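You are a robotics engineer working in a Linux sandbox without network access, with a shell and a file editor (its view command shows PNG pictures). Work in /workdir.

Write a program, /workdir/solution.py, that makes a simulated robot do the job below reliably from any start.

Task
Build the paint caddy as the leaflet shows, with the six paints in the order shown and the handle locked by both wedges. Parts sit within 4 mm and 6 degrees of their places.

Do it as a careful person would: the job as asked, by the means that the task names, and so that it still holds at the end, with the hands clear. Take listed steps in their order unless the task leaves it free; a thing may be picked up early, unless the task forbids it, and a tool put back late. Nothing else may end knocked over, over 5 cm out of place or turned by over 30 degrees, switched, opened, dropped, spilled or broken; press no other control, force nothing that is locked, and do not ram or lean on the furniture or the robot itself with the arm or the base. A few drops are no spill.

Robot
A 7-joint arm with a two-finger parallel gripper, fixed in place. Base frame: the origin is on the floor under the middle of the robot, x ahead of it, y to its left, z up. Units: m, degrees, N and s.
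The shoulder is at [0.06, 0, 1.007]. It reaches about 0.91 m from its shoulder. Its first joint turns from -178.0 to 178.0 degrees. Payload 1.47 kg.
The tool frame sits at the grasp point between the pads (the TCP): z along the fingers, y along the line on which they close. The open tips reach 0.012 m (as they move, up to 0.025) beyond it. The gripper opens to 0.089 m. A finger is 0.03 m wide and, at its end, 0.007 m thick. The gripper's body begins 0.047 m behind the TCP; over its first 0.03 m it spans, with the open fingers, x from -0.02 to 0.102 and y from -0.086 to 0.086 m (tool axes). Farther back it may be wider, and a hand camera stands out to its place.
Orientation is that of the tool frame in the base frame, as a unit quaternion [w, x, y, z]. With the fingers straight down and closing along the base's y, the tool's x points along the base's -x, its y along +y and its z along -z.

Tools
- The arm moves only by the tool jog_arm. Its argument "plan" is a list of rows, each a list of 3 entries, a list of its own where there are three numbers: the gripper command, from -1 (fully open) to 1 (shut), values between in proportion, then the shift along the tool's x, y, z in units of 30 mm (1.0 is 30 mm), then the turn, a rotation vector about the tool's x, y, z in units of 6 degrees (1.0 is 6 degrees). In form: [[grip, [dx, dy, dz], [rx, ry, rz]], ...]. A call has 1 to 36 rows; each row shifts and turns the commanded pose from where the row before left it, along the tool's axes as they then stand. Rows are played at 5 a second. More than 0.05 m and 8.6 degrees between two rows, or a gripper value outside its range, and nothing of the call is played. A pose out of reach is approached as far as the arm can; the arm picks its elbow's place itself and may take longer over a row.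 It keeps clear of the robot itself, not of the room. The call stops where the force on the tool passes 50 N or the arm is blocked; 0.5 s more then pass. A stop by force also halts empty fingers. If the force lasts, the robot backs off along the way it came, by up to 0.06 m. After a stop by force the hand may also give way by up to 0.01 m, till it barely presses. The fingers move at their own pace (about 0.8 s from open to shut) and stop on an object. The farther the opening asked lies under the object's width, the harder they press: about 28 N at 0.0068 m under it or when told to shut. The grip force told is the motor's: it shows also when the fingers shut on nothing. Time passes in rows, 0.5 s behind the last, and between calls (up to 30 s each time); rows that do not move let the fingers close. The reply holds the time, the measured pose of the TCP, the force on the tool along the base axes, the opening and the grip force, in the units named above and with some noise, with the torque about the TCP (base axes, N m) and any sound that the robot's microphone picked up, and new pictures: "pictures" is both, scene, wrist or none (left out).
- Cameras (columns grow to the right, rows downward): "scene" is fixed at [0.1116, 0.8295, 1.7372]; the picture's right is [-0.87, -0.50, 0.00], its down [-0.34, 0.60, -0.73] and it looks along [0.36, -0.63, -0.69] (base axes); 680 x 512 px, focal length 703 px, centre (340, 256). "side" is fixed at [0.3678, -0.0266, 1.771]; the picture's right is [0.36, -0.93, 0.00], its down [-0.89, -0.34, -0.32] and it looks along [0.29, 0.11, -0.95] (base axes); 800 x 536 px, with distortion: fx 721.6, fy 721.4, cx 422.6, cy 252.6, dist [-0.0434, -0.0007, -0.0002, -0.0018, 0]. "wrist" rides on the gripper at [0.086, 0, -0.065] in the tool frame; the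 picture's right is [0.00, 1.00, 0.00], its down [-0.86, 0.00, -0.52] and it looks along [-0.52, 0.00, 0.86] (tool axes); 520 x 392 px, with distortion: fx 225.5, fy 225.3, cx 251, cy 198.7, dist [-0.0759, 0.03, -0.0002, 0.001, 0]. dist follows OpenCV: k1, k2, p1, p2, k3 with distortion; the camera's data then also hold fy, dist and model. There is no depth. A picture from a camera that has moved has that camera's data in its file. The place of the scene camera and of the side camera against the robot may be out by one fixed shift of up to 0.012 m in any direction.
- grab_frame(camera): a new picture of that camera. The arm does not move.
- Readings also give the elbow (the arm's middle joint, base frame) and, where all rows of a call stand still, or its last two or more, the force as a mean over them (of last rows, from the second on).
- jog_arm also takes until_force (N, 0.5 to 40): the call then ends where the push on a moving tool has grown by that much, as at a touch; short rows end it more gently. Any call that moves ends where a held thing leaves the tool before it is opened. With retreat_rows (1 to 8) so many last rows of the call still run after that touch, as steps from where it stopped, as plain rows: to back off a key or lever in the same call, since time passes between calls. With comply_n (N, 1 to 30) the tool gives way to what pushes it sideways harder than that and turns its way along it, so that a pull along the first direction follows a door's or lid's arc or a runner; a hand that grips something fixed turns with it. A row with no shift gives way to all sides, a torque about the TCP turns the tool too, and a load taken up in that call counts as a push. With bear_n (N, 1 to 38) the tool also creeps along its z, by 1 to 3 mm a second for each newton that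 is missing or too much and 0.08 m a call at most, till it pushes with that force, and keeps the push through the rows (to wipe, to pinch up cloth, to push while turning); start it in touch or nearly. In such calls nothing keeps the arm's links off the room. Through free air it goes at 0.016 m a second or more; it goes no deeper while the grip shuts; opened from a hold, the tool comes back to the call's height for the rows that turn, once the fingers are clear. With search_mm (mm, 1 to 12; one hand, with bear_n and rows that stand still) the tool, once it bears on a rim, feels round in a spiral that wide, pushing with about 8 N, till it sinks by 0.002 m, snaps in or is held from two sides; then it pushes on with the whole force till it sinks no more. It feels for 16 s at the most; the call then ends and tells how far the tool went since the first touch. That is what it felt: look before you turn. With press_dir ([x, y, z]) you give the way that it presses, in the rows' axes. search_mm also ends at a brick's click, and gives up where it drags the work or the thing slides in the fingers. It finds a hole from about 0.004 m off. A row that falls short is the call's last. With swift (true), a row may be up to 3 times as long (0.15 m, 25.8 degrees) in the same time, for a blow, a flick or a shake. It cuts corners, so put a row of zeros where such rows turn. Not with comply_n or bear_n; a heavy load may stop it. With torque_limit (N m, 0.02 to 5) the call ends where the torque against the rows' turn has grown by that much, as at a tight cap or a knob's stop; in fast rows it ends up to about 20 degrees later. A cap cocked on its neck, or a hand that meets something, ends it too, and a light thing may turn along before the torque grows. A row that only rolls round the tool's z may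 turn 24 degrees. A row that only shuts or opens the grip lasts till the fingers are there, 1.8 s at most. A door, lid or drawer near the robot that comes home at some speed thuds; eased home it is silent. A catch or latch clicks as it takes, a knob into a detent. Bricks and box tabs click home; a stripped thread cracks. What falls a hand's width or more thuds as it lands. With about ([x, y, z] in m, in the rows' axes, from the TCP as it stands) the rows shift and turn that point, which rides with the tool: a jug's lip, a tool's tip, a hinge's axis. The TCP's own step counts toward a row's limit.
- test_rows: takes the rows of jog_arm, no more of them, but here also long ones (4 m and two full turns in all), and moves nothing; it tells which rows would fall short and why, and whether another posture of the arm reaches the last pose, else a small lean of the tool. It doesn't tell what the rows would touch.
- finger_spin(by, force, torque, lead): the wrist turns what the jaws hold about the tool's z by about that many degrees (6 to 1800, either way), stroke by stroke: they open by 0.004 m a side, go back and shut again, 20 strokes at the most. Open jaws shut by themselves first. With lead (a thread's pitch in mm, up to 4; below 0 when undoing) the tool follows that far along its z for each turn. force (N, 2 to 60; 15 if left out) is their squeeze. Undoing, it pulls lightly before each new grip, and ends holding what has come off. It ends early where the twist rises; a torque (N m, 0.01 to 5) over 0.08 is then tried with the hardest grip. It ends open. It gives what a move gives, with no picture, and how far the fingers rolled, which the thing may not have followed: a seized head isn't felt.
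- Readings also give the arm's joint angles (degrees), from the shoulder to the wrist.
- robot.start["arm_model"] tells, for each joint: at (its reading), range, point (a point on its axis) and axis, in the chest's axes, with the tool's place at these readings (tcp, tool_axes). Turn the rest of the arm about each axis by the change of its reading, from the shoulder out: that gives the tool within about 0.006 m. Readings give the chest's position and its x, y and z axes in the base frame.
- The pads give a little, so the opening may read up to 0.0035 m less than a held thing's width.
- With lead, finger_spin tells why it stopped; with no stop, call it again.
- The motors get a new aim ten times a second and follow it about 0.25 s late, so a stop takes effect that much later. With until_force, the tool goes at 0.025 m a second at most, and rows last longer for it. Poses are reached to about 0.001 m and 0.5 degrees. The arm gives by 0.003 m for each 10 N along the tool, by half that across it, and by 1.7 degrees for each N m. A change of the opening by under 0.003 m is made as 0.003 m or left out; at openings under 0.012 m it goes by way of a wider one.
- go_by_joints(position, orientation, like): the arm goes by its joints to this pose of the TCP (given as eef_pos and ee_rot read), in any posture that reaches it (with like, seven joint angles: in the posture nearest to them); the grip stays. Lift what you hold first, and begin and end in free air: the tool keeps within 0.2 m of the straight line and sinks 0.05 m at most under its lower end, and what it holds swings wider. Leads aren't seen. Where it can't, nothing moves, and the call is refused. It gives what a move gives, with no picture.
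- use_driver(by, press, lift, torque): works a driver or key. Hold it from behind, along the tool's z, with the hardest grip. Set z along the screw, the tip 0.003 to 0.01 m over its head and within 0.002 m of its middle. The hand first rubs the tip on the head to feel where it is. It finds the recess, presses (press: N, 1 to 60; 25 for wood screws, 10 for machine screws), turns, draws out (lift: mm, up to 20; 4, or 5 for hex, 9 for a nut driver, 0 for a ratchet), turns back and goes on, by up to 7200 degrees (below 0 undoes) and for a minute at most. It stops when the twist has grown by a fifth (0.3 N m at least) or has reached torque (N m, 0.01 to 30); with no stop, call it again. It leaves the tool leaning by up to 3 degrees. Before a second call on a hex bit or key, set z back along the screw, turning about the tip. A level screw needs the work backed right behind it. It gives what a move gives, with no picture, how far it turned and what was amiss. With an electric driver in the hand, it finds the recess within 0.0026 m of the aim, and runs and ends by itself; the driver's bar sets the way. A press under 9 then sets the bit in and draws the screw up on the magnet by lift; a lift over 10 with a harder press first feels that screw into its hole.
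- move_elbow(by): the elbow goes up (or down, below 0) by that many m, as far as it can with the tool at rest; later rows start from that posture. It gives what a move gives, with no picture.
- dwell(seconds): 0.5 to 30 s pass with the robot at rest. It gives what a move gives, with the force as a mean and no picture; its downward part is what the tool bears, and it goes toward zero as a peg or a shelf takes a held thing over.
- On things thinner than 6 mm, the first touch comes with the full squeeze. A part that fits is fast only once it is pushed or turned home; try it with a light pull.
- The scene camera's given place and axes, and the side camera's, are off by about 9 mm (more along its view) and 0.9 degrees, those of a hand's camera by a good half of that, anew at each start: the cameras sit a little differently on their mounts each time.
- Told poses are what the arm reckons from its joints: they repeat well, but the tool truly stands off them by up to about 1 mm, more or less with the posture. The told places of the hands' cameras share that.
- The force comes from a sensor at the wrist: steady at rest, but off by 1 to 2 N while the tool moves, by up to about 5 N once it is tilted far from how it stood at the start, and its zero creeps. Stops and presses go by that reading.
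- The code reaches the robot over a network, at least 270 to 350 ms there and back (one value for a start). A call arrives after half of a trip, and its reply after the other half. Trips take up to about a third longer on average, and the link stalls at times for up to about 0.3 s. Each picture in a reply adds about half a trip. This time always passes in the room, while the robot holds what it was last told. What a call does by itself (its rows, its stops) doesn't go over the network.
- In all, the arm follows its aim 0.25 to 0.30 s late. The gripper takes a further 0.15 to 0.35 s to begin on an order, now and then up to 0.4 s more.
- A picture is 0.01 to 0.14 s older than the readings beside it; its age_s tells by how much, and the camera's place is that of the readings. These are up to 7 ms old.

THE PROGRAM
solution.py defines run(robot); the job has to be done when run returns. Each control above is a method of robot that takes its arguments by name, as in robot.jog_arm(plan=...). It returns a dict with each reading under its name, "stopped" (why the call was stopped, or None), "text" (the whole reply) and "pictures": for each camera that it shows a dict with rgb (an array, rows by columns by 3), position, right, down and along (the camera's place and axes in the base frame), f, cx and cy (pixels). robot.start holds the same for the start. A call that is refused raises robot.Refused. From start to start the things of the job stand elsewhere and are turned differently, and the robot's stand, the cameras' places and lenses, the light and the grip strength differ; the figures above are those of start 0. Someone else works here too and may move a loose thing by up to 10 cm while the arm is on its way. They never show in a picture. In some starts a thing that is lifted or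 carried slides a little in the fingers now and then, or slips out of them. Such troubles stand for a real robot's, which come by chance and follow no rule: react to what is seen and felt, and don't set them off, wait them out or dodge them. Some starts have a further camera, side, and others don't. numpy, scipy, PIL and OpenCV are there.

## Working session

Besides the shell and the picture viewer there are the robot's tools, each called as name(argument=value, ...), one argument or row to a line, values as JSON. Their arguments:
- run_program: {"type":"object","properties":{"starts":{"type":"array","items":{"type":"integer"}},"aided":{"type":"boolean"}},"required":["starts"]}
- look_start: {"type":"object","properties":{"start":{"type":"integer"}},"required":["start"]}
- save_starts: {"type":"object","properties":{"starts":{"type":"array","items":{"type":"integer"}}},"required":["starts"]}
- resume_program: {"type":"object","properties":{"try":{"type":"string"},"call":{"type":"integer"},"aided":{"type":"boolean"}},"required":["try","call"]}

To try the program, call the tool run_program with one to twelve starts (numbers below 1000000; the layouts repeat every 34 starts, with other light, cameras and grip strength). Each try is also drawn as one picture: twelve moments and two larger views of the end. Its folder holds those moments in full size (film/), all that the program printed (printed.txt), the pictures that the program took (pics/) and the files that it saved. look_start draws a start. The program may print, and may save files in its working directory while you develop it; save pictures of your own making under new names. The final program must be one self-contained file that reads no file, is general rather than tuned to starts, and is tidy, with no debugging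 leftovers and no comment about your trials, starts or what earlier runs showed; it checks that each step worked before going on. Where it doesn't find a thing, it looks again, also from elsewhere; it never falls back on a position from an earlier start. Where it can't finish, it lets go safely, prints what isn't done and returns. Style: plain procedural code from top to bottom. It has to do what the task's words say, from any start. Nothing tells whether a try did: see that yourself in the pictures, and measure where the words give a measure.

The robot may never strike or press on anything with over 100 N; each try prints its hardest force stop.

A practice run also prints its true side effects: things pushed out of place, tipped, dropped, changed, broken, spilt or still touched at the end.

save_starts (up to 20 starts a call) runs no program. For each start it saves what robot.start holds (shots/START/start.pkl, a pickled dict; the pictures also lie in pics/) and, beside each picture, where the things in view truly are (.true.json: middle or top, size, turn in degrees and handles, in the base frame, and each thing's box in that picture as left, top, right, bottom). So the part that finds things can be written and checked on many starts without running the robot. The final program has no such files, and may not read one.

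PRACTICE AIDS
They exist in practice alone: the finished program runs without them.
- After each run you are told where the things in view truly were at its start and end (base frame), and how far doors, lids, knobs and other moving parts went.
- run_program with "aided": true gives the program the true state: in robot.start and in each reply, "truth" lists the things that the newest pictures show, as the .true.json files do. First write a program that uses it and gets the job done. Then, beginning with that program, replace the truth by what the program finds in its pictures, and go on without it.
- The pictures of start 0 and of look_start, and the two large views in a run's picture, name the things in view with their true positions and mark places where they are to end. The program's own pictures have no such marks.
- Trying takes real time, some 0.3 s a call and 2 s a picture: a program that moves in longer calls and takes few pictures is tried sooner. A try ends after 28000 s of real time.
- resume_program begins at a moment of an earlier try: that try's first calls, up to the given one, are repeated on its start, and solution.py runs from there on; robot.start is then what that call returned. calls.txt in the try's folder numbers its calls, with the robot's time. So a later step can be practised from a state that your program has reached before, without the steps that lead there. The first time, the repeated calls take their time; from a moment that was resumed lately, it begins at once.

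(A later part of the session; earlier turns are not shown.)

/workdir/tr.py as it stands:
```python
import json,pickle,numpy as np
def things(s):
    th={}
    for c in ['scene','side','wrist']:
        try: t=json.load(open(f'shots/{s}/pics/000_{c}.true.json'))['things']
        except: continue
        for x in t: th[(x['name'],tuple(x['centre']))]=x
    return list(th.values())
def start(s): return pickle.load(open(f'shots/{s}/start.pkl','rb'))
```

View /workdir/pics/m0.png

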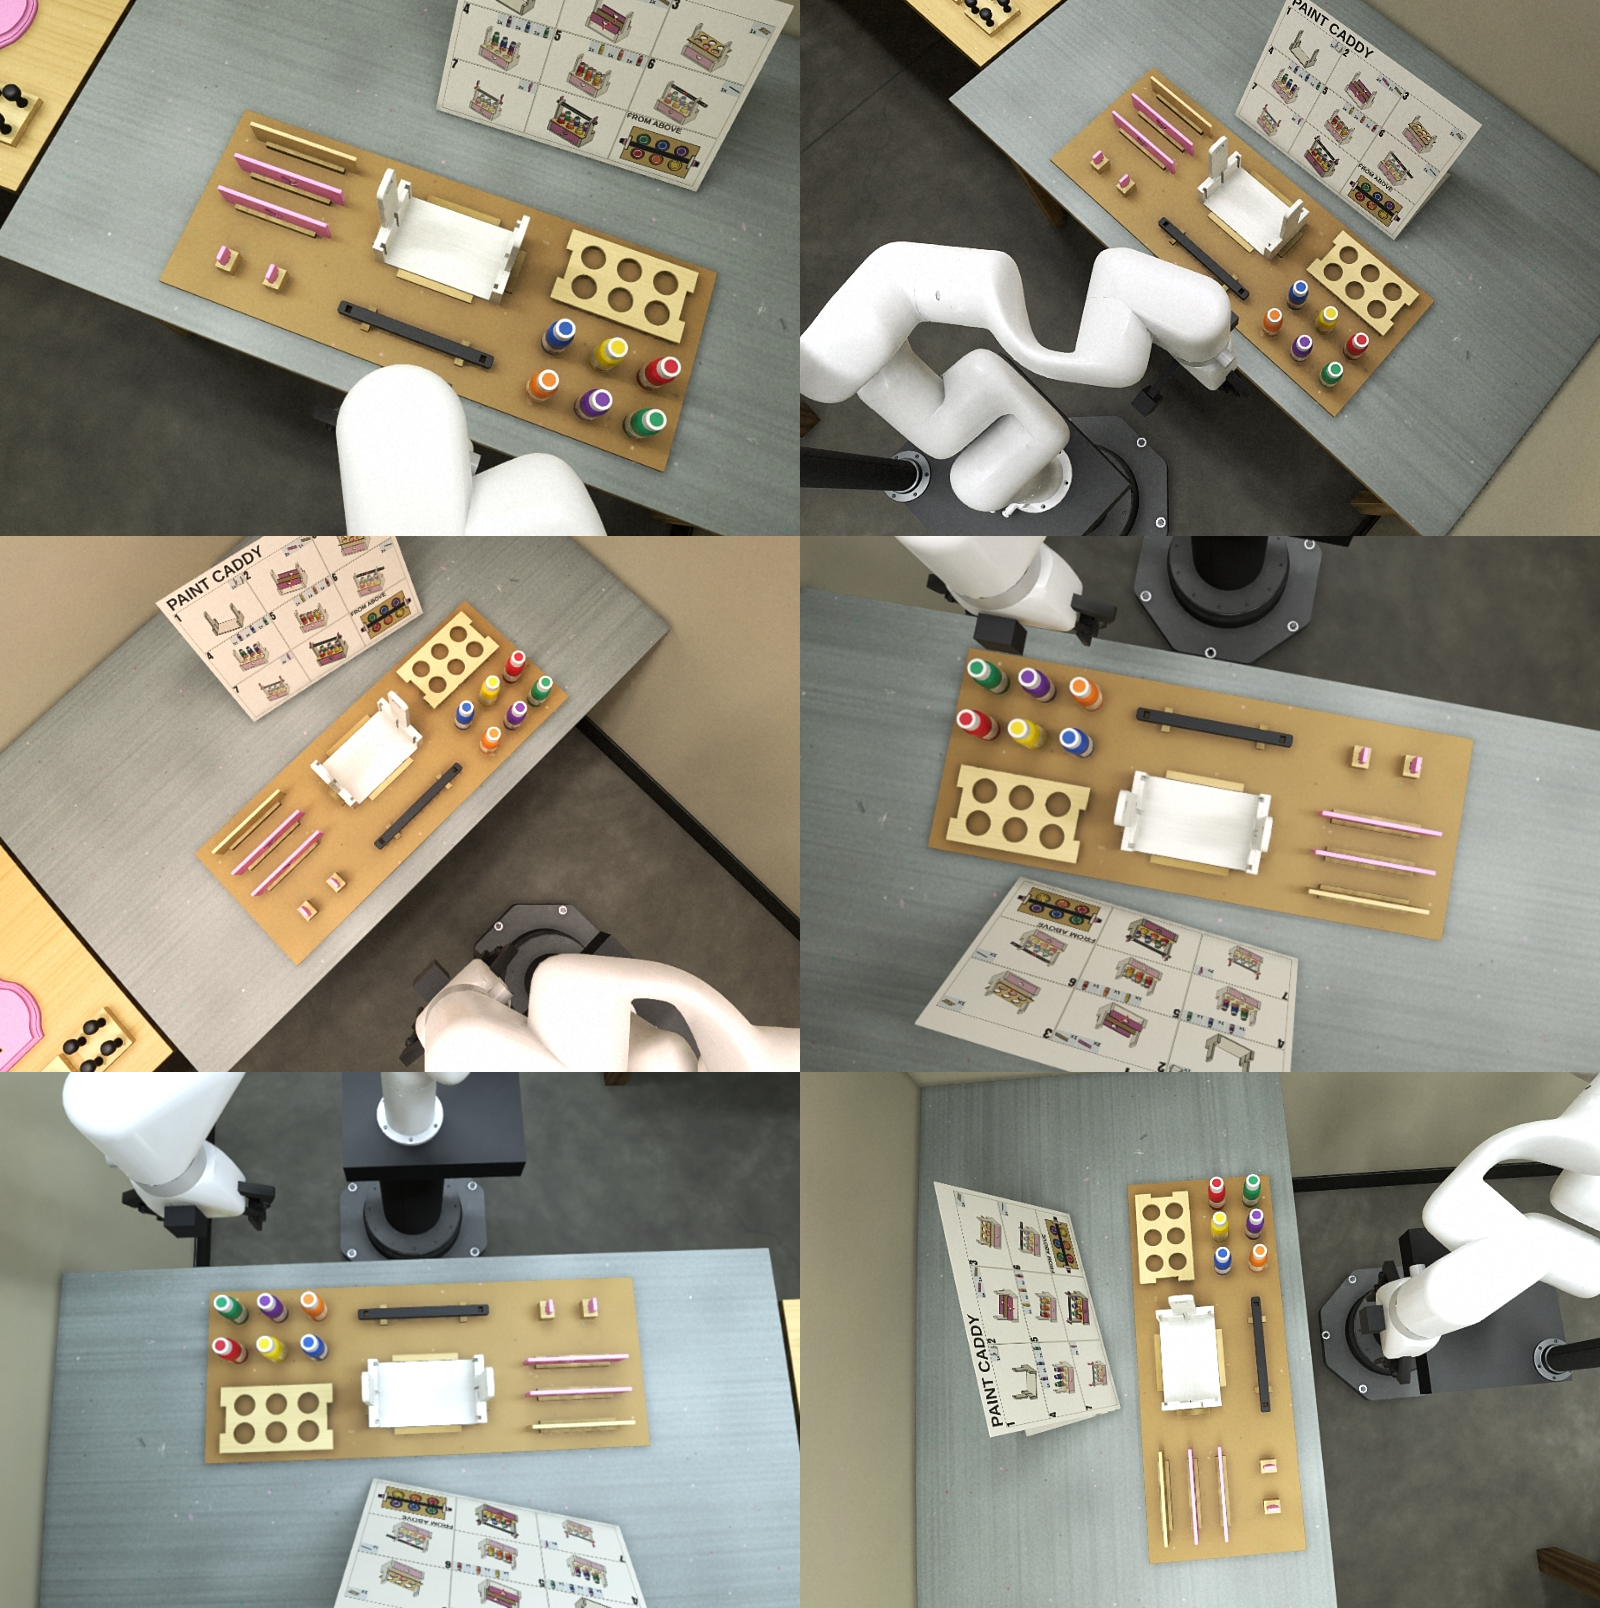

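look_start(
  start=3,
)

```text
time: 0.0
eef_pos: [0.4764, -0.1197, 1.0988]
ee_rot: [0.0, 0.001, 1.0, 0.0]
ft_force: [0.0, 0.0, 0.0]
wrist_torque: [0.0, 0.0, 0.0]
finger_gap: 0.0888
grip_force: 0.1
joint angles: [-56.1, -10.8, 35.7, 104.5, 6.4, 84.3, 158.6]
elbow: [0.078, 0.0281, 1.303]
chest position: [-0.0001, 0.0001, 1.0072]
chest axes: [[1.0, -0.0002, 0.0], [0.0002, 1.0, 0.0], [0.0, 0.0, 1.0]]
pictures: runs/003_start3/pics/000_scene.png, runs/003_start3/pics/000_wrist.png, runs/003_start3/pics/000_side.png
```

```bash
cd /workdir; cat > lib0.py <<'E'
import numpy as np, pickle
from scipy.spatial.transform import Rotation as Rot
S={}
def quat2R(q): return Rot.from_quat([q[1],q[2],q[3],q[0]]).as_matrix()
def R2quat(R):
    x,y,z,w=Rot.from_matrix(R).as_quat(); return [w,x,y,z]
DOWN=np.diag([-1.,1.,-1.])
def Rz(a): return Rot.from_euler('z',a,degrees=True).as_matrix()
def Ry(a): return Rot.from_euler('y',a,degrees=True).as_matrix()
def Rx(a): return Rot.from_euler('x',a,degrees=True).as_matrix()
def note(r):
    S['r']=r; S['p']=np.array(r['eef_pos']); S['R']=quat2R(r['ee_rot']); return r
def rows_to(p0,R0,p1,R1,grip,step=0.04,turn=8.0):
    rv=Rot.from_matrix(R0.T@R1).as_rotvec()
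    n=int(max(1,np.ceil(np.linalg.norm(p1-p0)/step),np.ceil(np.degrees(np.linalg.norm(rv))/turn)))
    rows=[];R=R0
    for i in range(n):
        rows.append([float(grip),(R.T@(p1-p0)/n/0.03).tolist(),(np.degrees(rv)/n/6).tolist()])
        R=R@Rot.from_rotvec(rv/n).as_matrix()
    return rows
def move(robot,p,R,grip=None,step=0.04,**kw):
    if grip is None: grip=S['g']
    S['g']=grip
    rows=rows_to(S['p'],S['R'],np.array(p,float),R,grip,step)
    while rows:
        r=note(robot.jog_arm(plan=rows[:36],**kw)); rows=rows[36:]
        if r['stopped']: print('stopped',r['stopped']); break
    print('move err mm',np.round(1000*(S['p']-p),1),'deg',round(np.degrees(Rot.from_matrix(R.T@S['R']).magnitude()),2),r['time'],r['joint angles'])
    return r
CAM=np.array([0.086,0,-0.065])
def campose(c,yaw,pitch):
    # camera at c; pitch: angle of the optical axis from straight down toward yaw direction
    R=Rz(yaw)@Ry(-(pitch-31.1))@DOWN
    return np.array(c)-R@CAM,R
E
cat > body.py <<'E'
def run(robot):
    note(robot.start); S['g']=-1
    T={t['name']:t for t in robot.start['truth']}
    h=np.array(T['caddy handle']['centre']); B=np.array([h[0]+0.14,h[1],0])
    def shot(c,yaw,pitch):
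        p,R=campose(B+np.array(c),yaw,pitch)
        move(robot,p,R)
        r=robot.grab_frame(camera='wrist')
        return r
    r=shot([-0.12,0,1.15],0,50)
    print(r.keys()); print(r['text'])
    shot([0.0,0,1.10],0,55)
    shot([0.04,0,1.05],0,62)
    shot([-0.05,0,1.05],0,20)
    shot([-0.05,0.25,1.05],0,20)
    shot([-0.05,0.25,0.93],0,31)
    shot([-0.2,0.25,0.90],0,31)
    shot([-0.2,0.0,0.90],0,31)
    shot([-0.2,0.0,1.0],0,31)
    shot([-0.2,-0.25,1.0],0,31)
    shot([-0.05,-0.25,0.98],0,31)
E
cat lib0.py body.py > solution.py
```

```text
(no output)
```

run_program(
  starts=[3],
  aided=true,
)

```text
start 3: the program ran to its end; ended at 27 s after 22 calls; force stops 0; side effects: none; picture: runs/004_start3/film.png
truly, at the start (base frame, m): caddy side middle [0.597, 0.315, 0.774], turned -90.0 degrees; caddy side middle [0.652, 0.315, 0.774], turned -90.0 degrees; caddy divider middle [0.707, 0.315, 0.774], turned -90.0 degrees; bottle deck middle [0.675, -0.195, 0.762], turned -90.0 degrees; sealed red paint middle [0.562, -0.265, 0.799], turned -82.0 degrees; sealed orange paint middle [0.492, -0.125, 0.799], turned -104.0 degrees; sealed yellow paint middle [0.562, -0.195, 0.799], turned -70.0 degrees; sealed green paint middle [0.492, -0.265, 0.799], turned -95.0 degrees; sealed blue paint middle [0.562, -0.125, 0.799], turned -78.0 degrees; sealed purple paint middle [0.492, -0.195, 0.799], turned -108.0 degrees; caddy handle middle [0.502, 0.06, 0.765], turned -90.0 degrees; handle wedge middle [0.507, 0.275, 0.778], turned -90.0 degrees; handle wedge middle [0.507, 0.35, 0.778], turned -90.0 degrees; caddy base middle [0.642, 0.06, 0.836], turned -90.0 degrees; paint caddy work board middle [0.597, 0.06, 0.757], turned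 -90.0 degrees
truly, at the end (base frame, m): caddy side middle [0.597, 0.315, 0.774], turned -90.0 degrees; caddy side middle [0.652, 0.315, 0.774], turned -90.0 degrees; caddy divider middle [0.707, 0.315, 0.774], turned -90.0 degrees; bottle deck middle [0.675, -0.195, 0.762], turned -90.0 degrees; sealed red paint middle [0.562, -0.265, 0.799], turned -82.0 degrees; sealed orange paint middle [0.492, -0.125, 0.799], turned -104.0 degrees; sealed yellow paint middle [0.562, -0.195, 0.799], turned -70.0 degrees; sealed green paint middle [0.492, -0.265, 0.799], turned -95.0 degrees; sealed blue paint middle [0.562, -0.125, 0.799], turned -78.0 degrees; sealed purple paint middle [0.492, -0.195, 0.799], turned -108.0 degrees; caddy handle middle [0.502, 0.06, 0.765], turned -90.0 degrees; handle wedge middle [0.507, 0.275, 0.778], turned -90.0 degrees; handle wedge middle [0.507, 0.35, 0.778], turned -90.0 degrees; caddy base middle [0.642, 0.06, 0.836], turned -90.0 degrees; paint caddy leaflet middle [0.882, 0.02, 0.873], turned -96.0 degrees; paint caddy work board middle [0.597, 0.06, 0.757], turned -90.0 degrees
move err mm [-0.3  2.1 -0.2] deg 0.36 2.2 [-97.3, -17.8, 92.7, 95.1, 20.3, 65.5, 172.7]
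dict_keys(['stopped', 'text', 'taken', 'truth', 'pictures'])
taken
move err mm [ 0.  -2.3 -0.5] deg 0.34 4.7 [-133.6, -39.8, 114.8, 72.7, 41.5, 65.3, 165.2]
move err mm [-0.2 -0.4  0.3] deg 0.12 6.6 [-136.2, -43.8, 119.7, 74.6, 46.5, 52.3, 162.2]
move err mm [ 0.5 -0.9  0.9] deg 0.48 9.4 [-148.4, -50.4, 125.2, 55.9, 36.8, 99.9, 169.2]
move err mm [  -0.5 -135.9   -0.8] deg 0.14 12.0 [-142.8, -72.9, 78.3, 39.2, 86.9, 121.5, 175.3]
move err mm [ -11.5 -103.6   78.4] deg 8.17 13.9 [-135.8, -76.0, 78.0, 46.8, 87.3, 116.5, 175.1]
move err mm [ 0.4 -0.9  0.9] deg 0.37 16.6 [-90.2, -93.9, 76.0, 98.9, 91.7, 104.2, 171.6]
move err mm [-0.2  0.4 -0.9] deg 0.27 19.4 [-102.8, -95.1, 76.4, 119.4, 87.6, 104.7, 138.0]
move err mm [0.4 0.2 0.1] deg 0.33 21.5 [-106.8, -87.5, 65.6, 112.4, 77.4, 111.5, 137.8]
move err mm [ 0.1  1.2 -0.9] deg 0.38 24.3 [-138.3, -80.1, 71.3, 105.8, 75.1, 105.2, 112.2]
move err mm [-0.8  0.   0.3] deg 0.23 26.6 [-158.4, -78.3, 80.7, 67.0, 82.4, 103.0, 132.8]
```

```bash
cd /workdir; ls runs/004_start3 runs/004_start3/pics; cat runs/004_start3/calls.txt | cut -c1-200 | head; python3 -c "
from PIL import Image
import glob
f=sorted(glob.glob('runs/004_start3/pics/*wrist.png'))
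print(f)
Image.open(f[-10]).resize((1560,1176),Image.LANCZOS).save('pics/a.png')
Image.open(f[-9]).resize((1560,1176),Image.LANCZOS).save('pics/b.png')
"
```

```text
runs/004_start3:
calls.txt
film
film.png
pics
printed.txt
solution.py

runs/004_start3/pics:
000_scene.json
000_scene.png
000_side.json
000_side.png
000_wrist.json
000_wrist.png
002_wrist.json
002_wrist.png
004_wrist.json
004_wrist.png
007_wrist.json
007_wrist.png
009_wrist.json
009_wrist.png
012_wrist.json
012_wrist.png
014_wrist.json
014_wrist.png
016_wrist.json
016_wrist.png
019_wrist.json
019_wrist.png
021_wrist.json
021_wrist.png
023_wrist.json
023_wrist.png
026_wrist.json
026_wrist.png
1 2.2 s jog_arm
2 2.6 s grab_frame
3 4.7 s jog_arm
4 5.0 s grab_frame
5 6.6 s jog_arm
6 7.0 s grab_frame
7 9.4 s jog_arm
8 9.7 s grab_frame
9 12.0 s jog_arm
10 12.3 s grab_frame
['runs/004_start3/pics/000_wrist.png', 'runs/004_start3/pics/002_wrist.png', 'runs/004_start3/pics/004_wrist.png', 'runs/004_start3/pics/007_wrist.png', 'runs/004_start3/pics/009_wrist.png', 'runs/004_start3/pics/012_wrist.png', 'runs/004_start3/pics/014_wrist.png', 'runs/004_start3/pics/016_wrist.png', 'runs/004_start3/pics/019_wrist.png', 'runs/004_start3/pics/021_wrist.png', 'runs/004_start3/pics/023_wrist.png', 'runs/004_start3/pics/026_wrist.png']
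```

View /workdir/pics/b.png

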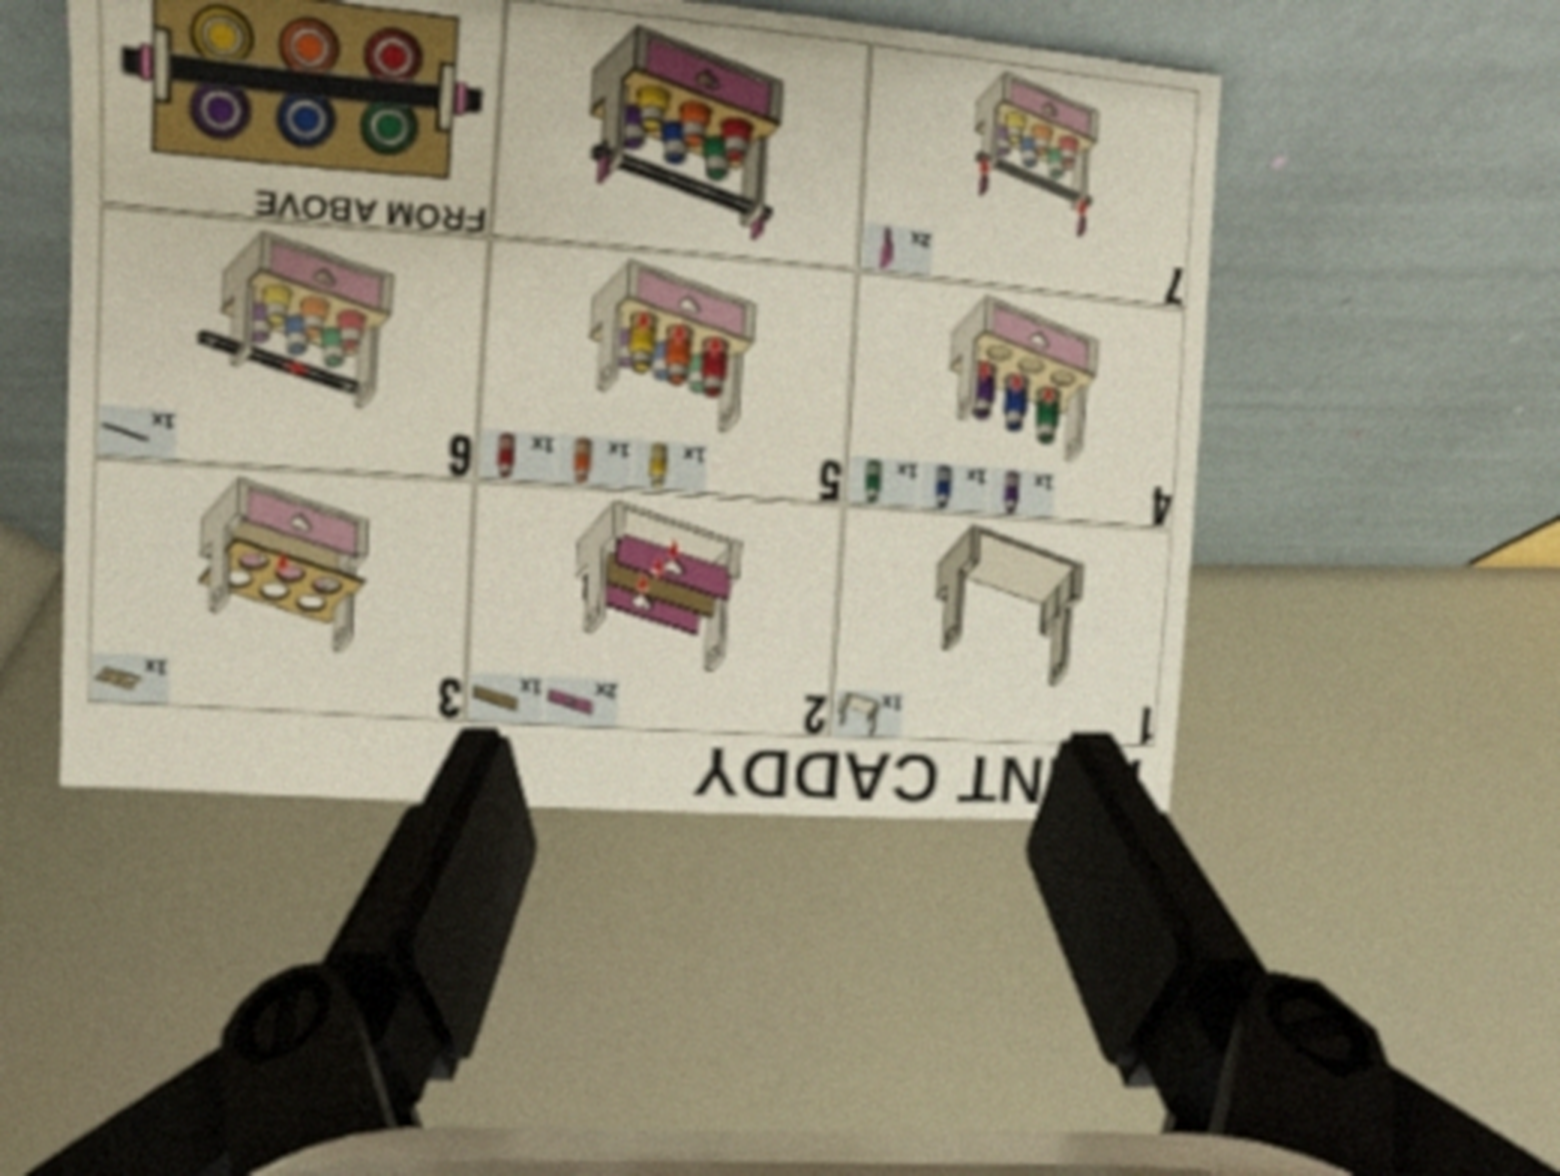

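View /workdir/runs/004_start3/film.png

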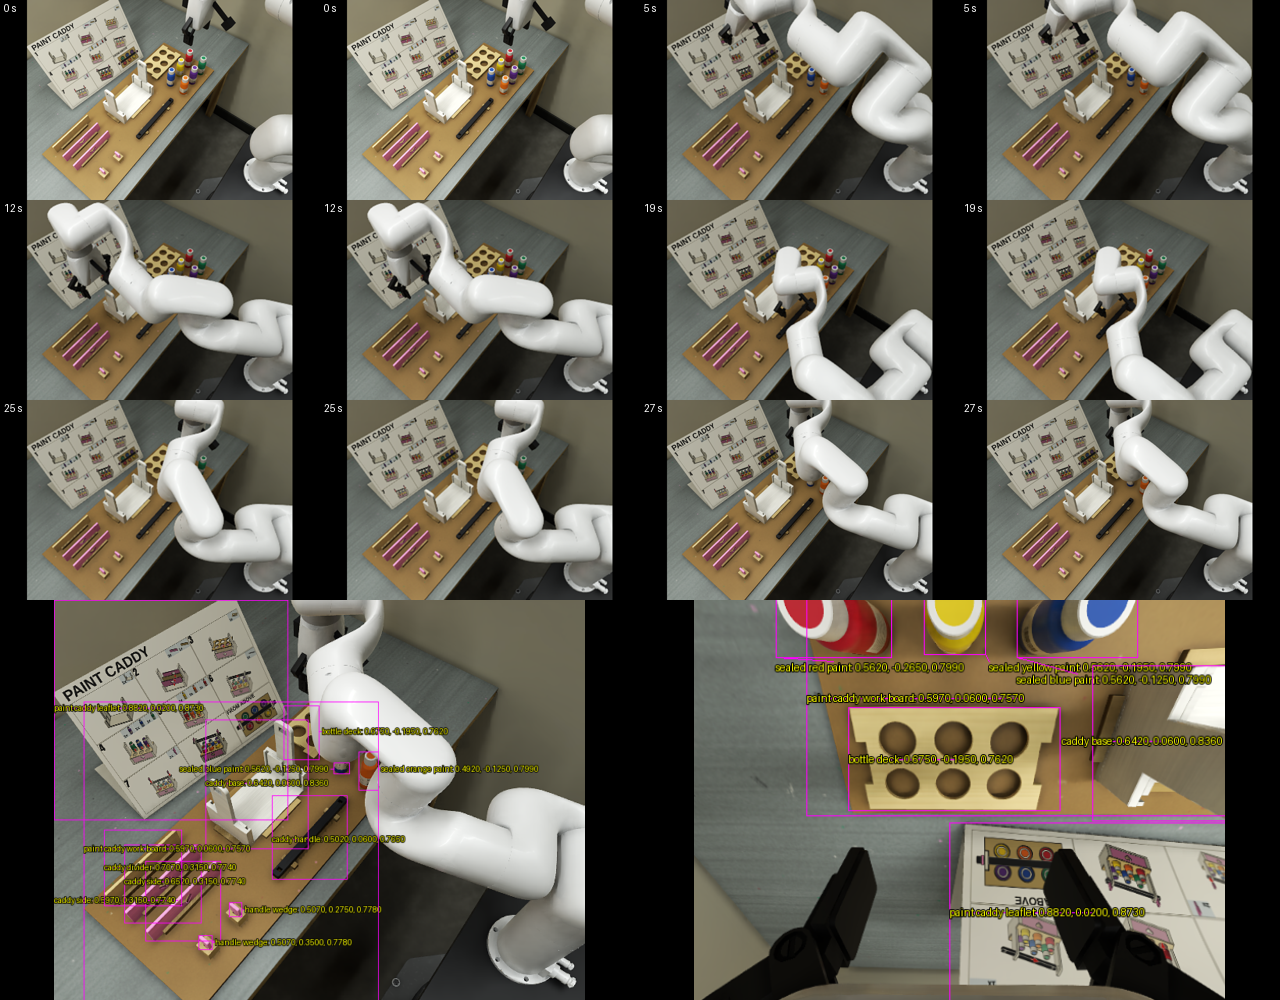

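```bash
cd /workdir; cat > mont.py <<'E'
import sys
from PIL import Image, ImageDraw
def mont(files,out,cols=2,scale=2,crop=None,rot=0):
    ims=[]
    for f in files:
        im=Image.open(f).convert('RGB')
        if crop: im=im.crop(crop)
        if rot: im=im.rotate(rot,expand=True)
        im=im.resize((int(im.width*scale),int(im.height*scale)),Image.BICUBIC)
        ImageDraw.Draw(im).text((3,3),f.replace('runs/','').replace('pics/',''),fill=(255,255,0))
        ims.append(im)
    w=max(i.width for i in ims);h=max(i.height for i in ims)
    W=Image.new('RGB',(w*cols,h*((len(ims)+cols-1)//cols)))
    for i,im in enumerate(ims): W.paste(im,(w*(i%cols),h*(i//cols)))
    W.save(out)
if __name__=='__main__':
    mont(sys.argv[4:],sys.argv[1],int(sys.argv[2]),float(sys.argv[3]))
E
P=runs/004_start3/pics; python3 mont.py pics/a.png 2 1.8 $P/009_wrist.png $P/016_wrist.png $P/019_wrist.png $P/021_wrist.png $P/023_wrist.png $P/014_wrist.png
```

```text
(no output)
```

View /workdir/pics/a.png

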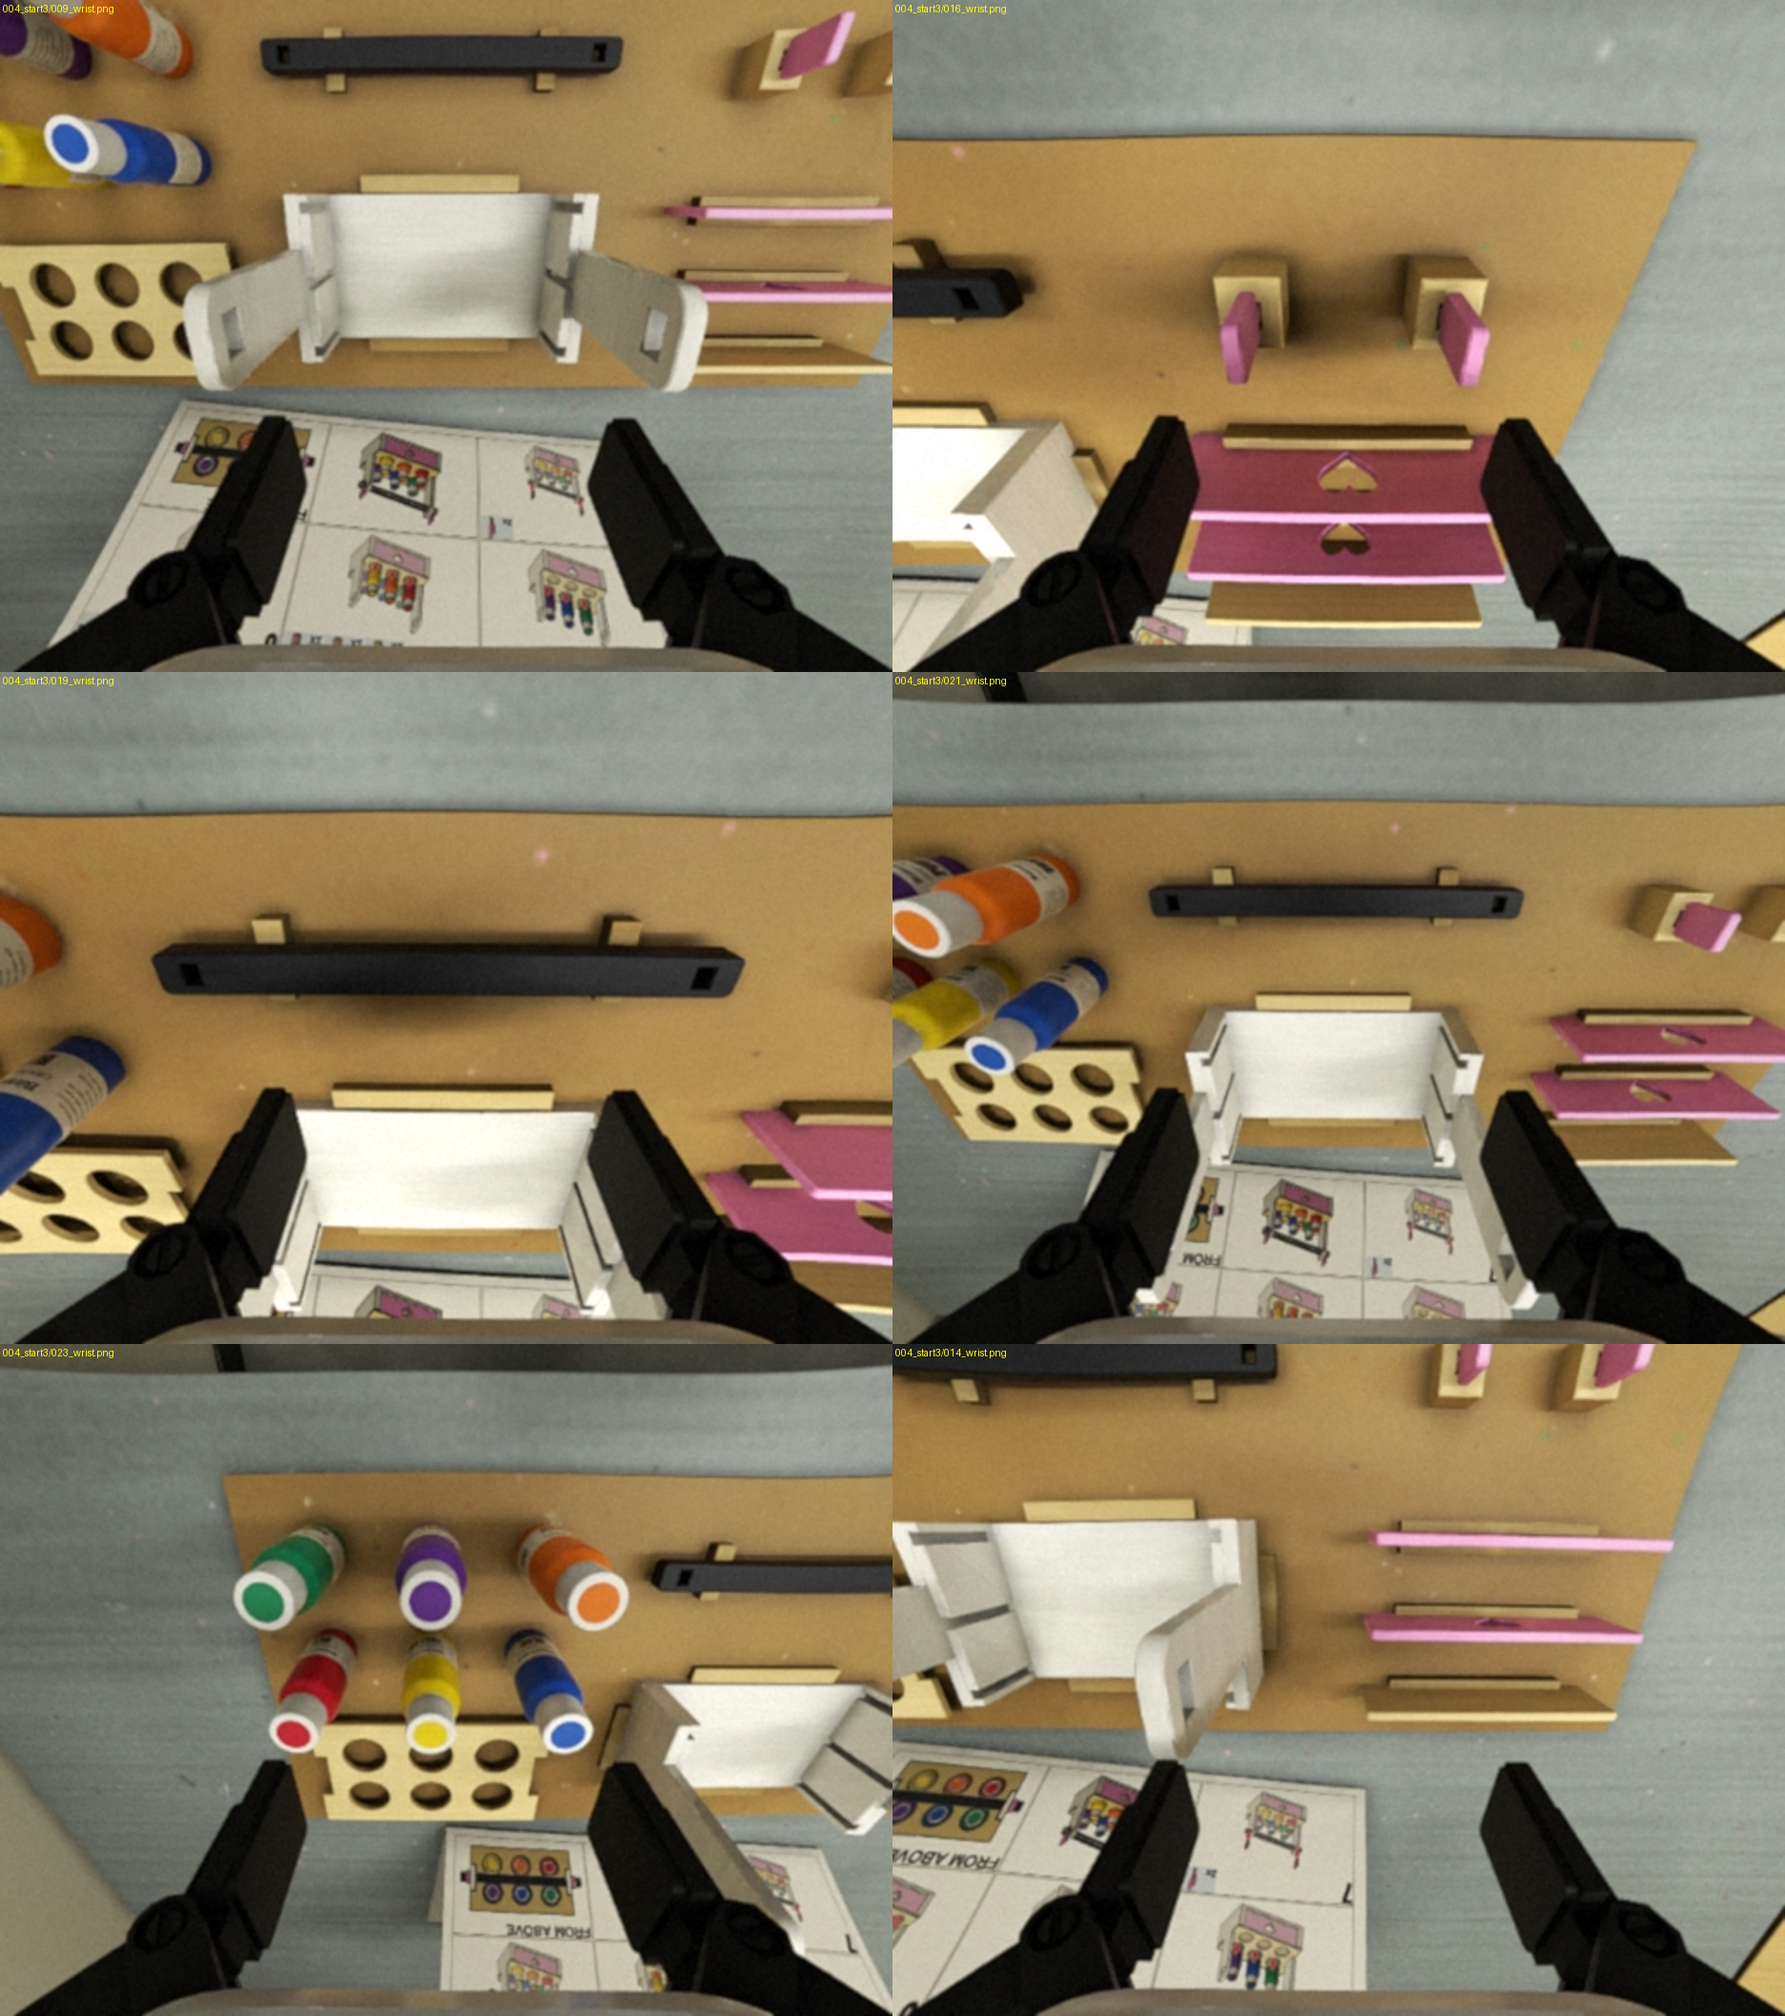

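```bash
cd /workdir; cat > kin.py <<'E'
from tr import *
from scipy.spatial.transform import Rotation as Rot
def fk(m,q):
    R=np.eye(3);t=np.zeros(3);pts=[];ax=[]
    for i in range(7):
        a=np.array(m['axis'][i]);a/=np.linalg.norm(a);p=np.array(m['point'][i])
        pts.append(R@p+t);ax.append(R@a)
        Ri=Rot.from_rotvec(a*np.radians(q[i]-m['at'][i])).as_matrix()
        t=R@(p-Ri@p)+t;R=R@Ri
    return R@m['tcp']+t,R@np.array(m['tool_axes']).T,np.array(pts),np.array(ax)
if __name__=='__main__':
    np.set_printoptions(precision=4,suppress=True)
    for s in (0,1,2):
        m=start(s)['arm_model']
        p,R,pts,ax=fk(m,[0]*7)
        print(p,R,pts,ax,sep='\n')
    for j in range(0,60,5):
        p,R,pts,ax=fk(m,[0,0,0,j,0,0,0]); print(j,np.linalg.norm(pts[5]-pts[1]))
E
python3 kin.py; python3 -c "
from PIL import Image
W=Image.new('RGB',(1500,800))
W.paste(Image.open('shots/2/pics/000_scene.png').crop((480,0,680,240)).resize((600,720),Image.BICUBIC),(0,0))
W.paste(Image.open('shots/0/pics/000_scene.png').crop((390,50,540,240)).resize((450,570),Image.BICUBIC),(600,0))
W.paste(Image.open('shots/4/pics/000_side.png').crop((100,50,300,190)).resize((450,315),Image.BICUBIC),(1050,0))
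W.paste(Image.open('shots/3/pics/000_side.png').crop((110,0,330,130)).resize((450,266),Image.BICUBIC),(1050,330))
W.save('pics/a.png')"
```

```text
[-0.041   0.0002  0.8821]
[[-1.     -0.0001  0.0001]
 [ 0.0001 -1.      0.0001]
 [ 0.0001  0.0001  1.    ]]
[[ 0.06    0.      0.    ]
 [ 0.06    0.      0.    ]
 [ 0.06    0.      0.293 ]
 [ 0.1125 -0.      0.2929]
 [ 0.035   0.      0.6354]
 [ 0.035   0.      0.6354]
 [-0.041   0.0001  0.7323]]
[[ 0.      0.      1.    ]
 [-0.0001  1.      0.    ]
 [ 0.     -0.      1.    ]
 [ 0.      1.     -0.    ]
 [ 0.      0.0001  1.    ]
 [ 0.0001  1.     -0.0001]
 [ 0.0001  0.0001  1.    ]]
[-0.0411  0.      0.8823]
[[-1.      0.0002 -0.0001]
 [-0.0002 -1.      0.0001]
 [-0.0001  0.0001  1.    ]]
[[ 0.06    0.      0.    ]
 [ 0.06    0.      0.    ]
 [ 0.06   -0.      0.293 ]
 [ 0.1125 -0.0001  0.293 ]
 [ 0.035  -0.0001  0.6355]
 [ 0.035  -0.0001  0.6355]
 [-0.041  -0.      0.7325]]
[[ 0.      0.      1.    ]
 [-0.      1.      0.    ]
 [ 0.     -0.      1.    ]
 [ 0.      1.     -0.    ]
 [ 0.0001  0.      1.    ]
 [-0.0001  1.     -0.0001]
 [-0.0001  0.0001  1.    ]]
[-0.041   0.0001  0.8823]
[[-1.      0.0002  0.    ]
 [-0.0002 -1.      0.    ]
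 [ 0.      0.      1.    ]]
[[ 0.06    0.      0.    ]
 [ 0.06    0.      0.    ]
 [ 0.06    0.      0.293 ]
 [ 0.1125  0.      0.293 ]
 [ 0.035   0.      0.6355]
 [ 0.035   0.      0.6355]
 [-0.041   0.      0.7325]]
[[ 0.      0.      1.    ]
 [-0.      1.      0.    ]
 [-0.      0.      1.    ]
 [-0.0001  1.     -0.    ]
 [-0.      0.      1.    ]
 [-0.0002  1.     -0.0001]
 [ 0.      0.      1.    ]]
0 0.6359605017541367
5 0.6409416460245767
10 0.6447114298602588
15 0.6472625252013696
20 0.6485899749930113
25 0.6486912004835131
30 0.6475660050460375
35 0.6452165744706609
40 0.641647473722948
45 0.6368656402136459
50 0.6308803736753001
55 0.623703322798392
```

View /workdir/pics/a.png

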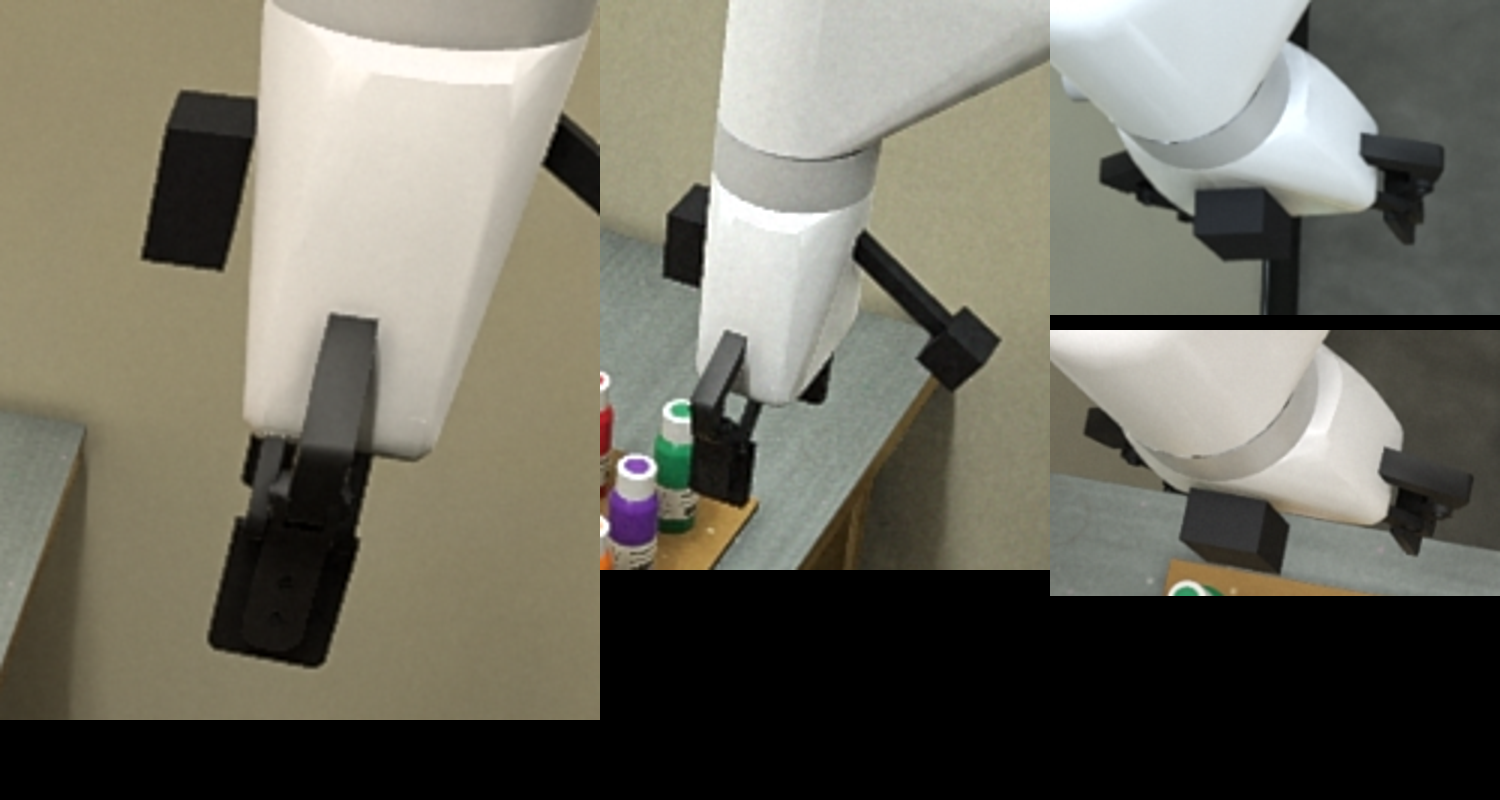

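```bash
cd /workdir; cat >> lib0.py <<'E'
def fk(q):
    m=S['m'];R=np.eye(3);t=np.array([0,0,1.007]);pts=[];ax=[]
    for i in range(7):
        a=np.array(m['axis'][i]);a/=np.linalg.norm(a);p=np.array(m['point'][i])
        pts.append(R@p+t);ax.append(R@a)
        Ri=Rot.from_rotvec(a*np.radians(q[i]-m['at'][i])).as_matrix()
        t=R@(p-Ri@p)+t;R=R@Ri
    return R@m['tcp']+t,R@np.array(m['tool_axes']).T,np.array(pts),np.array(ax)
def ik(p,R):
    az=np.degrees(np.arctan2(p[1],p[0]-0.06)); yaw=np.degrees(np.arctan2(R[1,0],R[0,0]))
    q=np.array([az,20,0,90,0,70,(az-yaw+180)%360-180.])
    for it in range(60):
        a,A,pts,ax=fk(q)
        e=np.r_[p-a,0.3*Rot.from_matrix(R@A.T).as_rotvec()]
        J=np.r_[np.cross(ax,a-pts).T,0.3*ax.T]; J[:,2]=0
        d=J.T@np.linalg.solve(J@J.T+1e-4*np.eye(6),e)
        q+=np.clip(np.degrees(d),-15,15); q[3]=max(q[3],25)
    return q,np.linalg.norm(e)
def goto(robot,p,R):
    q,e=ik(np.array(p),R)
    try: r=note(robot.go_by_joints(position=list(map(float,p)),orientation=R2quat(R),like=q.tolist()))
    except robot.Refused as x: print('refused',x,q,e); return None
    print('goto err',np.round(1000*(S['p']-p),1),round(np.degrees(Rot.from_matrix(R.T@S['R']).magnitude()),2),r['time'],r['joint angles'],np.round(q),round(e,4))
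    return r
E
cat > body.py <<'E'
def run(robot):
    note(robot.start); S['g']=-1; S['m']=robot.start['arm_model']
    T={t['name']:t for t in robot.start['truth']}
    h=np.array(T['caddy handle']['centre']); B=np.array([h[0]+0.14,h[1],0])
    def shot(c,yaw,pitch,j=False):
        p,R=campose(B+np.array(c),yaw,pitch)
        if j: goto(robot,p,R)
        else: move(robot,p,R)
        robot.dwell(seconds=0.5)
        return robot.grab_frame(camera='wrist')
    shot([-0.1,-0.1,1.15],90,25,True)
    shot([0.0,-0.25,1.05],90,25)
    shot([0.03,-0.28,0.97],90,25)
    shot([-0.11,-0.28,0.99],90,25)
    shot([-0.11,-0.05,1.02],90,25)
    shot([-0.0,-0.05,1.04],90,25)
    shot([-0.0,-0.04,0.96],90,31)   # tcp inside
    shot([-0.0,-0.04,0.905],90,31)   # tcp inside
    shot([-0.0,-0.04,1.04],90,31)
    shot([-0.14,0.0,1.0],90,31)
    shot([-0.14,0.03,0.86],90,31)
    shot([-0.14,0.13,0.90],90,31)
    shot([-0.14,0.13,1.03],90,31)
    shot([0.0,0.15,1.03],90,25)
    shot([0.0,0.15,0.94],90,31)
    shot([0.0,0.15,1.1],90,31)
    shot([-0.05,0.3,1.12],180,25)
    shot([-0.05,0.4,1.12],-90,25)
    shot([0.0,0.38,0.96],-90,31)
    shot([-0.13,0.38,0.90],-90,31)
    shot([0.0,0.30,0.96],-90,55)
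    shot([0.0,0.25,1.05],-90,31)
    shot([0.0,0.04,1.04],-90,31)
    shot([0.0,0.04,0.96],-90,31)
    shot([0.0,0.04,0.905],-90,31)
    shot([0.0,0.04,1.04],-90,31)
    shot([0.0,-0.16,1.04],-90,31)
    shot([0.03,-0.18,0.92],-90,31)
    shot([-0.11,-0.14,1.0],-90,31)
    shot([0.0,0.0,1.1],180,20)
    shot([0.05,0.0,1.02],180,31)
    shot([-0.06,0.25,1.02],180,31)
    shot([-0.06,0.25,0.9],180,40)
    for p,R in [(B+[0.2,0.25,0.79],Rz(90)@DOWN)]:
        rows=[[ -1,(S['R'].T@(p-S['p'])/0.03).tolist(),(np.degrees(Rot.from_matrix(S['R'].T@R).as_rotvec())/6).tolist()]]
        print(robot.test_rows(plan=rows))
    print(S['r'])
E
cat lib0.py body.py > solution.py
```

```text
(no output)
```

run_program(
  starts=[4],
)

```text
start 4: the program crashed; ended at 0 s after 0 calls; force stops 0; side effects: none; picture: runs/005_start4/film.png
truly, at the start (base frame, m): caddy side middle [0.547, 0.265, 0.774], turned -90.0 degrees; caddy side middle [0.602, 0.265, 0.774], turned -90.0 degrees; caddy divider middle [0.657, 0.265, 0.774], turned -90.0 degrees; bottle deck middle [0.625, -0.245, 0.762], turned -90.0 degrees; sealed red paint middle [0.512, -0.315, 0.799], turned -82.0 degrees; sealed orange paint middle [0.442, -0.175, 0.799], turned -104.0 degrees; sealed yellow paint middle [0.512, -0.245, 0.799], turned -70.0 degrees; sealed green paint middle [0.442, -0.315, 0.799], turned -95.0 degrees; sealed blue paint middle [0.512, -0.175, 0.799], turned -78.0 degrees; sealed purple paint middle [0.442, -0.245, 0.799], turned -108.0 degrees; caddy handle middle [0.452, 0.01, 0.765], turned -90.0 degrees; handle wedge middle [0.457, 0.225, 0.778], turned -90.0 degrees; handle wedge middle [0.457, 0.3, 0.778], turned -90.0 degrees; caddy base middle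 [0.592, 0.01, 0.836], turned -90.0 degrees
truly, at the end (base frame, m): caddy side middle [0.547, 0.265, 0.774], turned -90.0 degrees; caddy side middle [0.602, 0.265, 0.774], turned -90.0 degrees; caddy divider middle [0.657, 0.265, 0.774], turned -90.0 degrees; bottle deck middle [0.625, -0.245, 0.762], turned -90.0 degrees; sealed red paint middle [0.512, -0.315, 0.799], turned -82.0 degrees; sealed orange paint middle [0.442, -0.175, 0.799], turned -104.0 degrees; sealed yellow paint middle [0.512, -0.245, 0.799], turned -70.0 degrees; sealed green paint middle [0.442, -0.315, 0.799], turned -95.0 degrees; sealed blue paint middle [0.512, -0.175, 0.799], turned -78.0 degrees; sealed purple paint middle [0.442, -0.245, 0.799], turned -108.0 degrees; caddy handle middle [0.452, 0.01, 0.765], turned -90.0 degrees; handle wedge middle [0.457, 0.225, 0.778], turned -90.0 degrees; handle wedge middle [0.457, 0.3, 0.778], turned -90.0 degrees; caddy base middle [0.592, 0.01, 0.836], turned -90.0 degrees
Traceback (most recent call last):
  File "solution.py", line 61, in run
    T={t['name']:t for t in robot.start['truth']}
                            ~~~~~~~~~~~^^^^^^^^^
KeyError: 'truth'
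```

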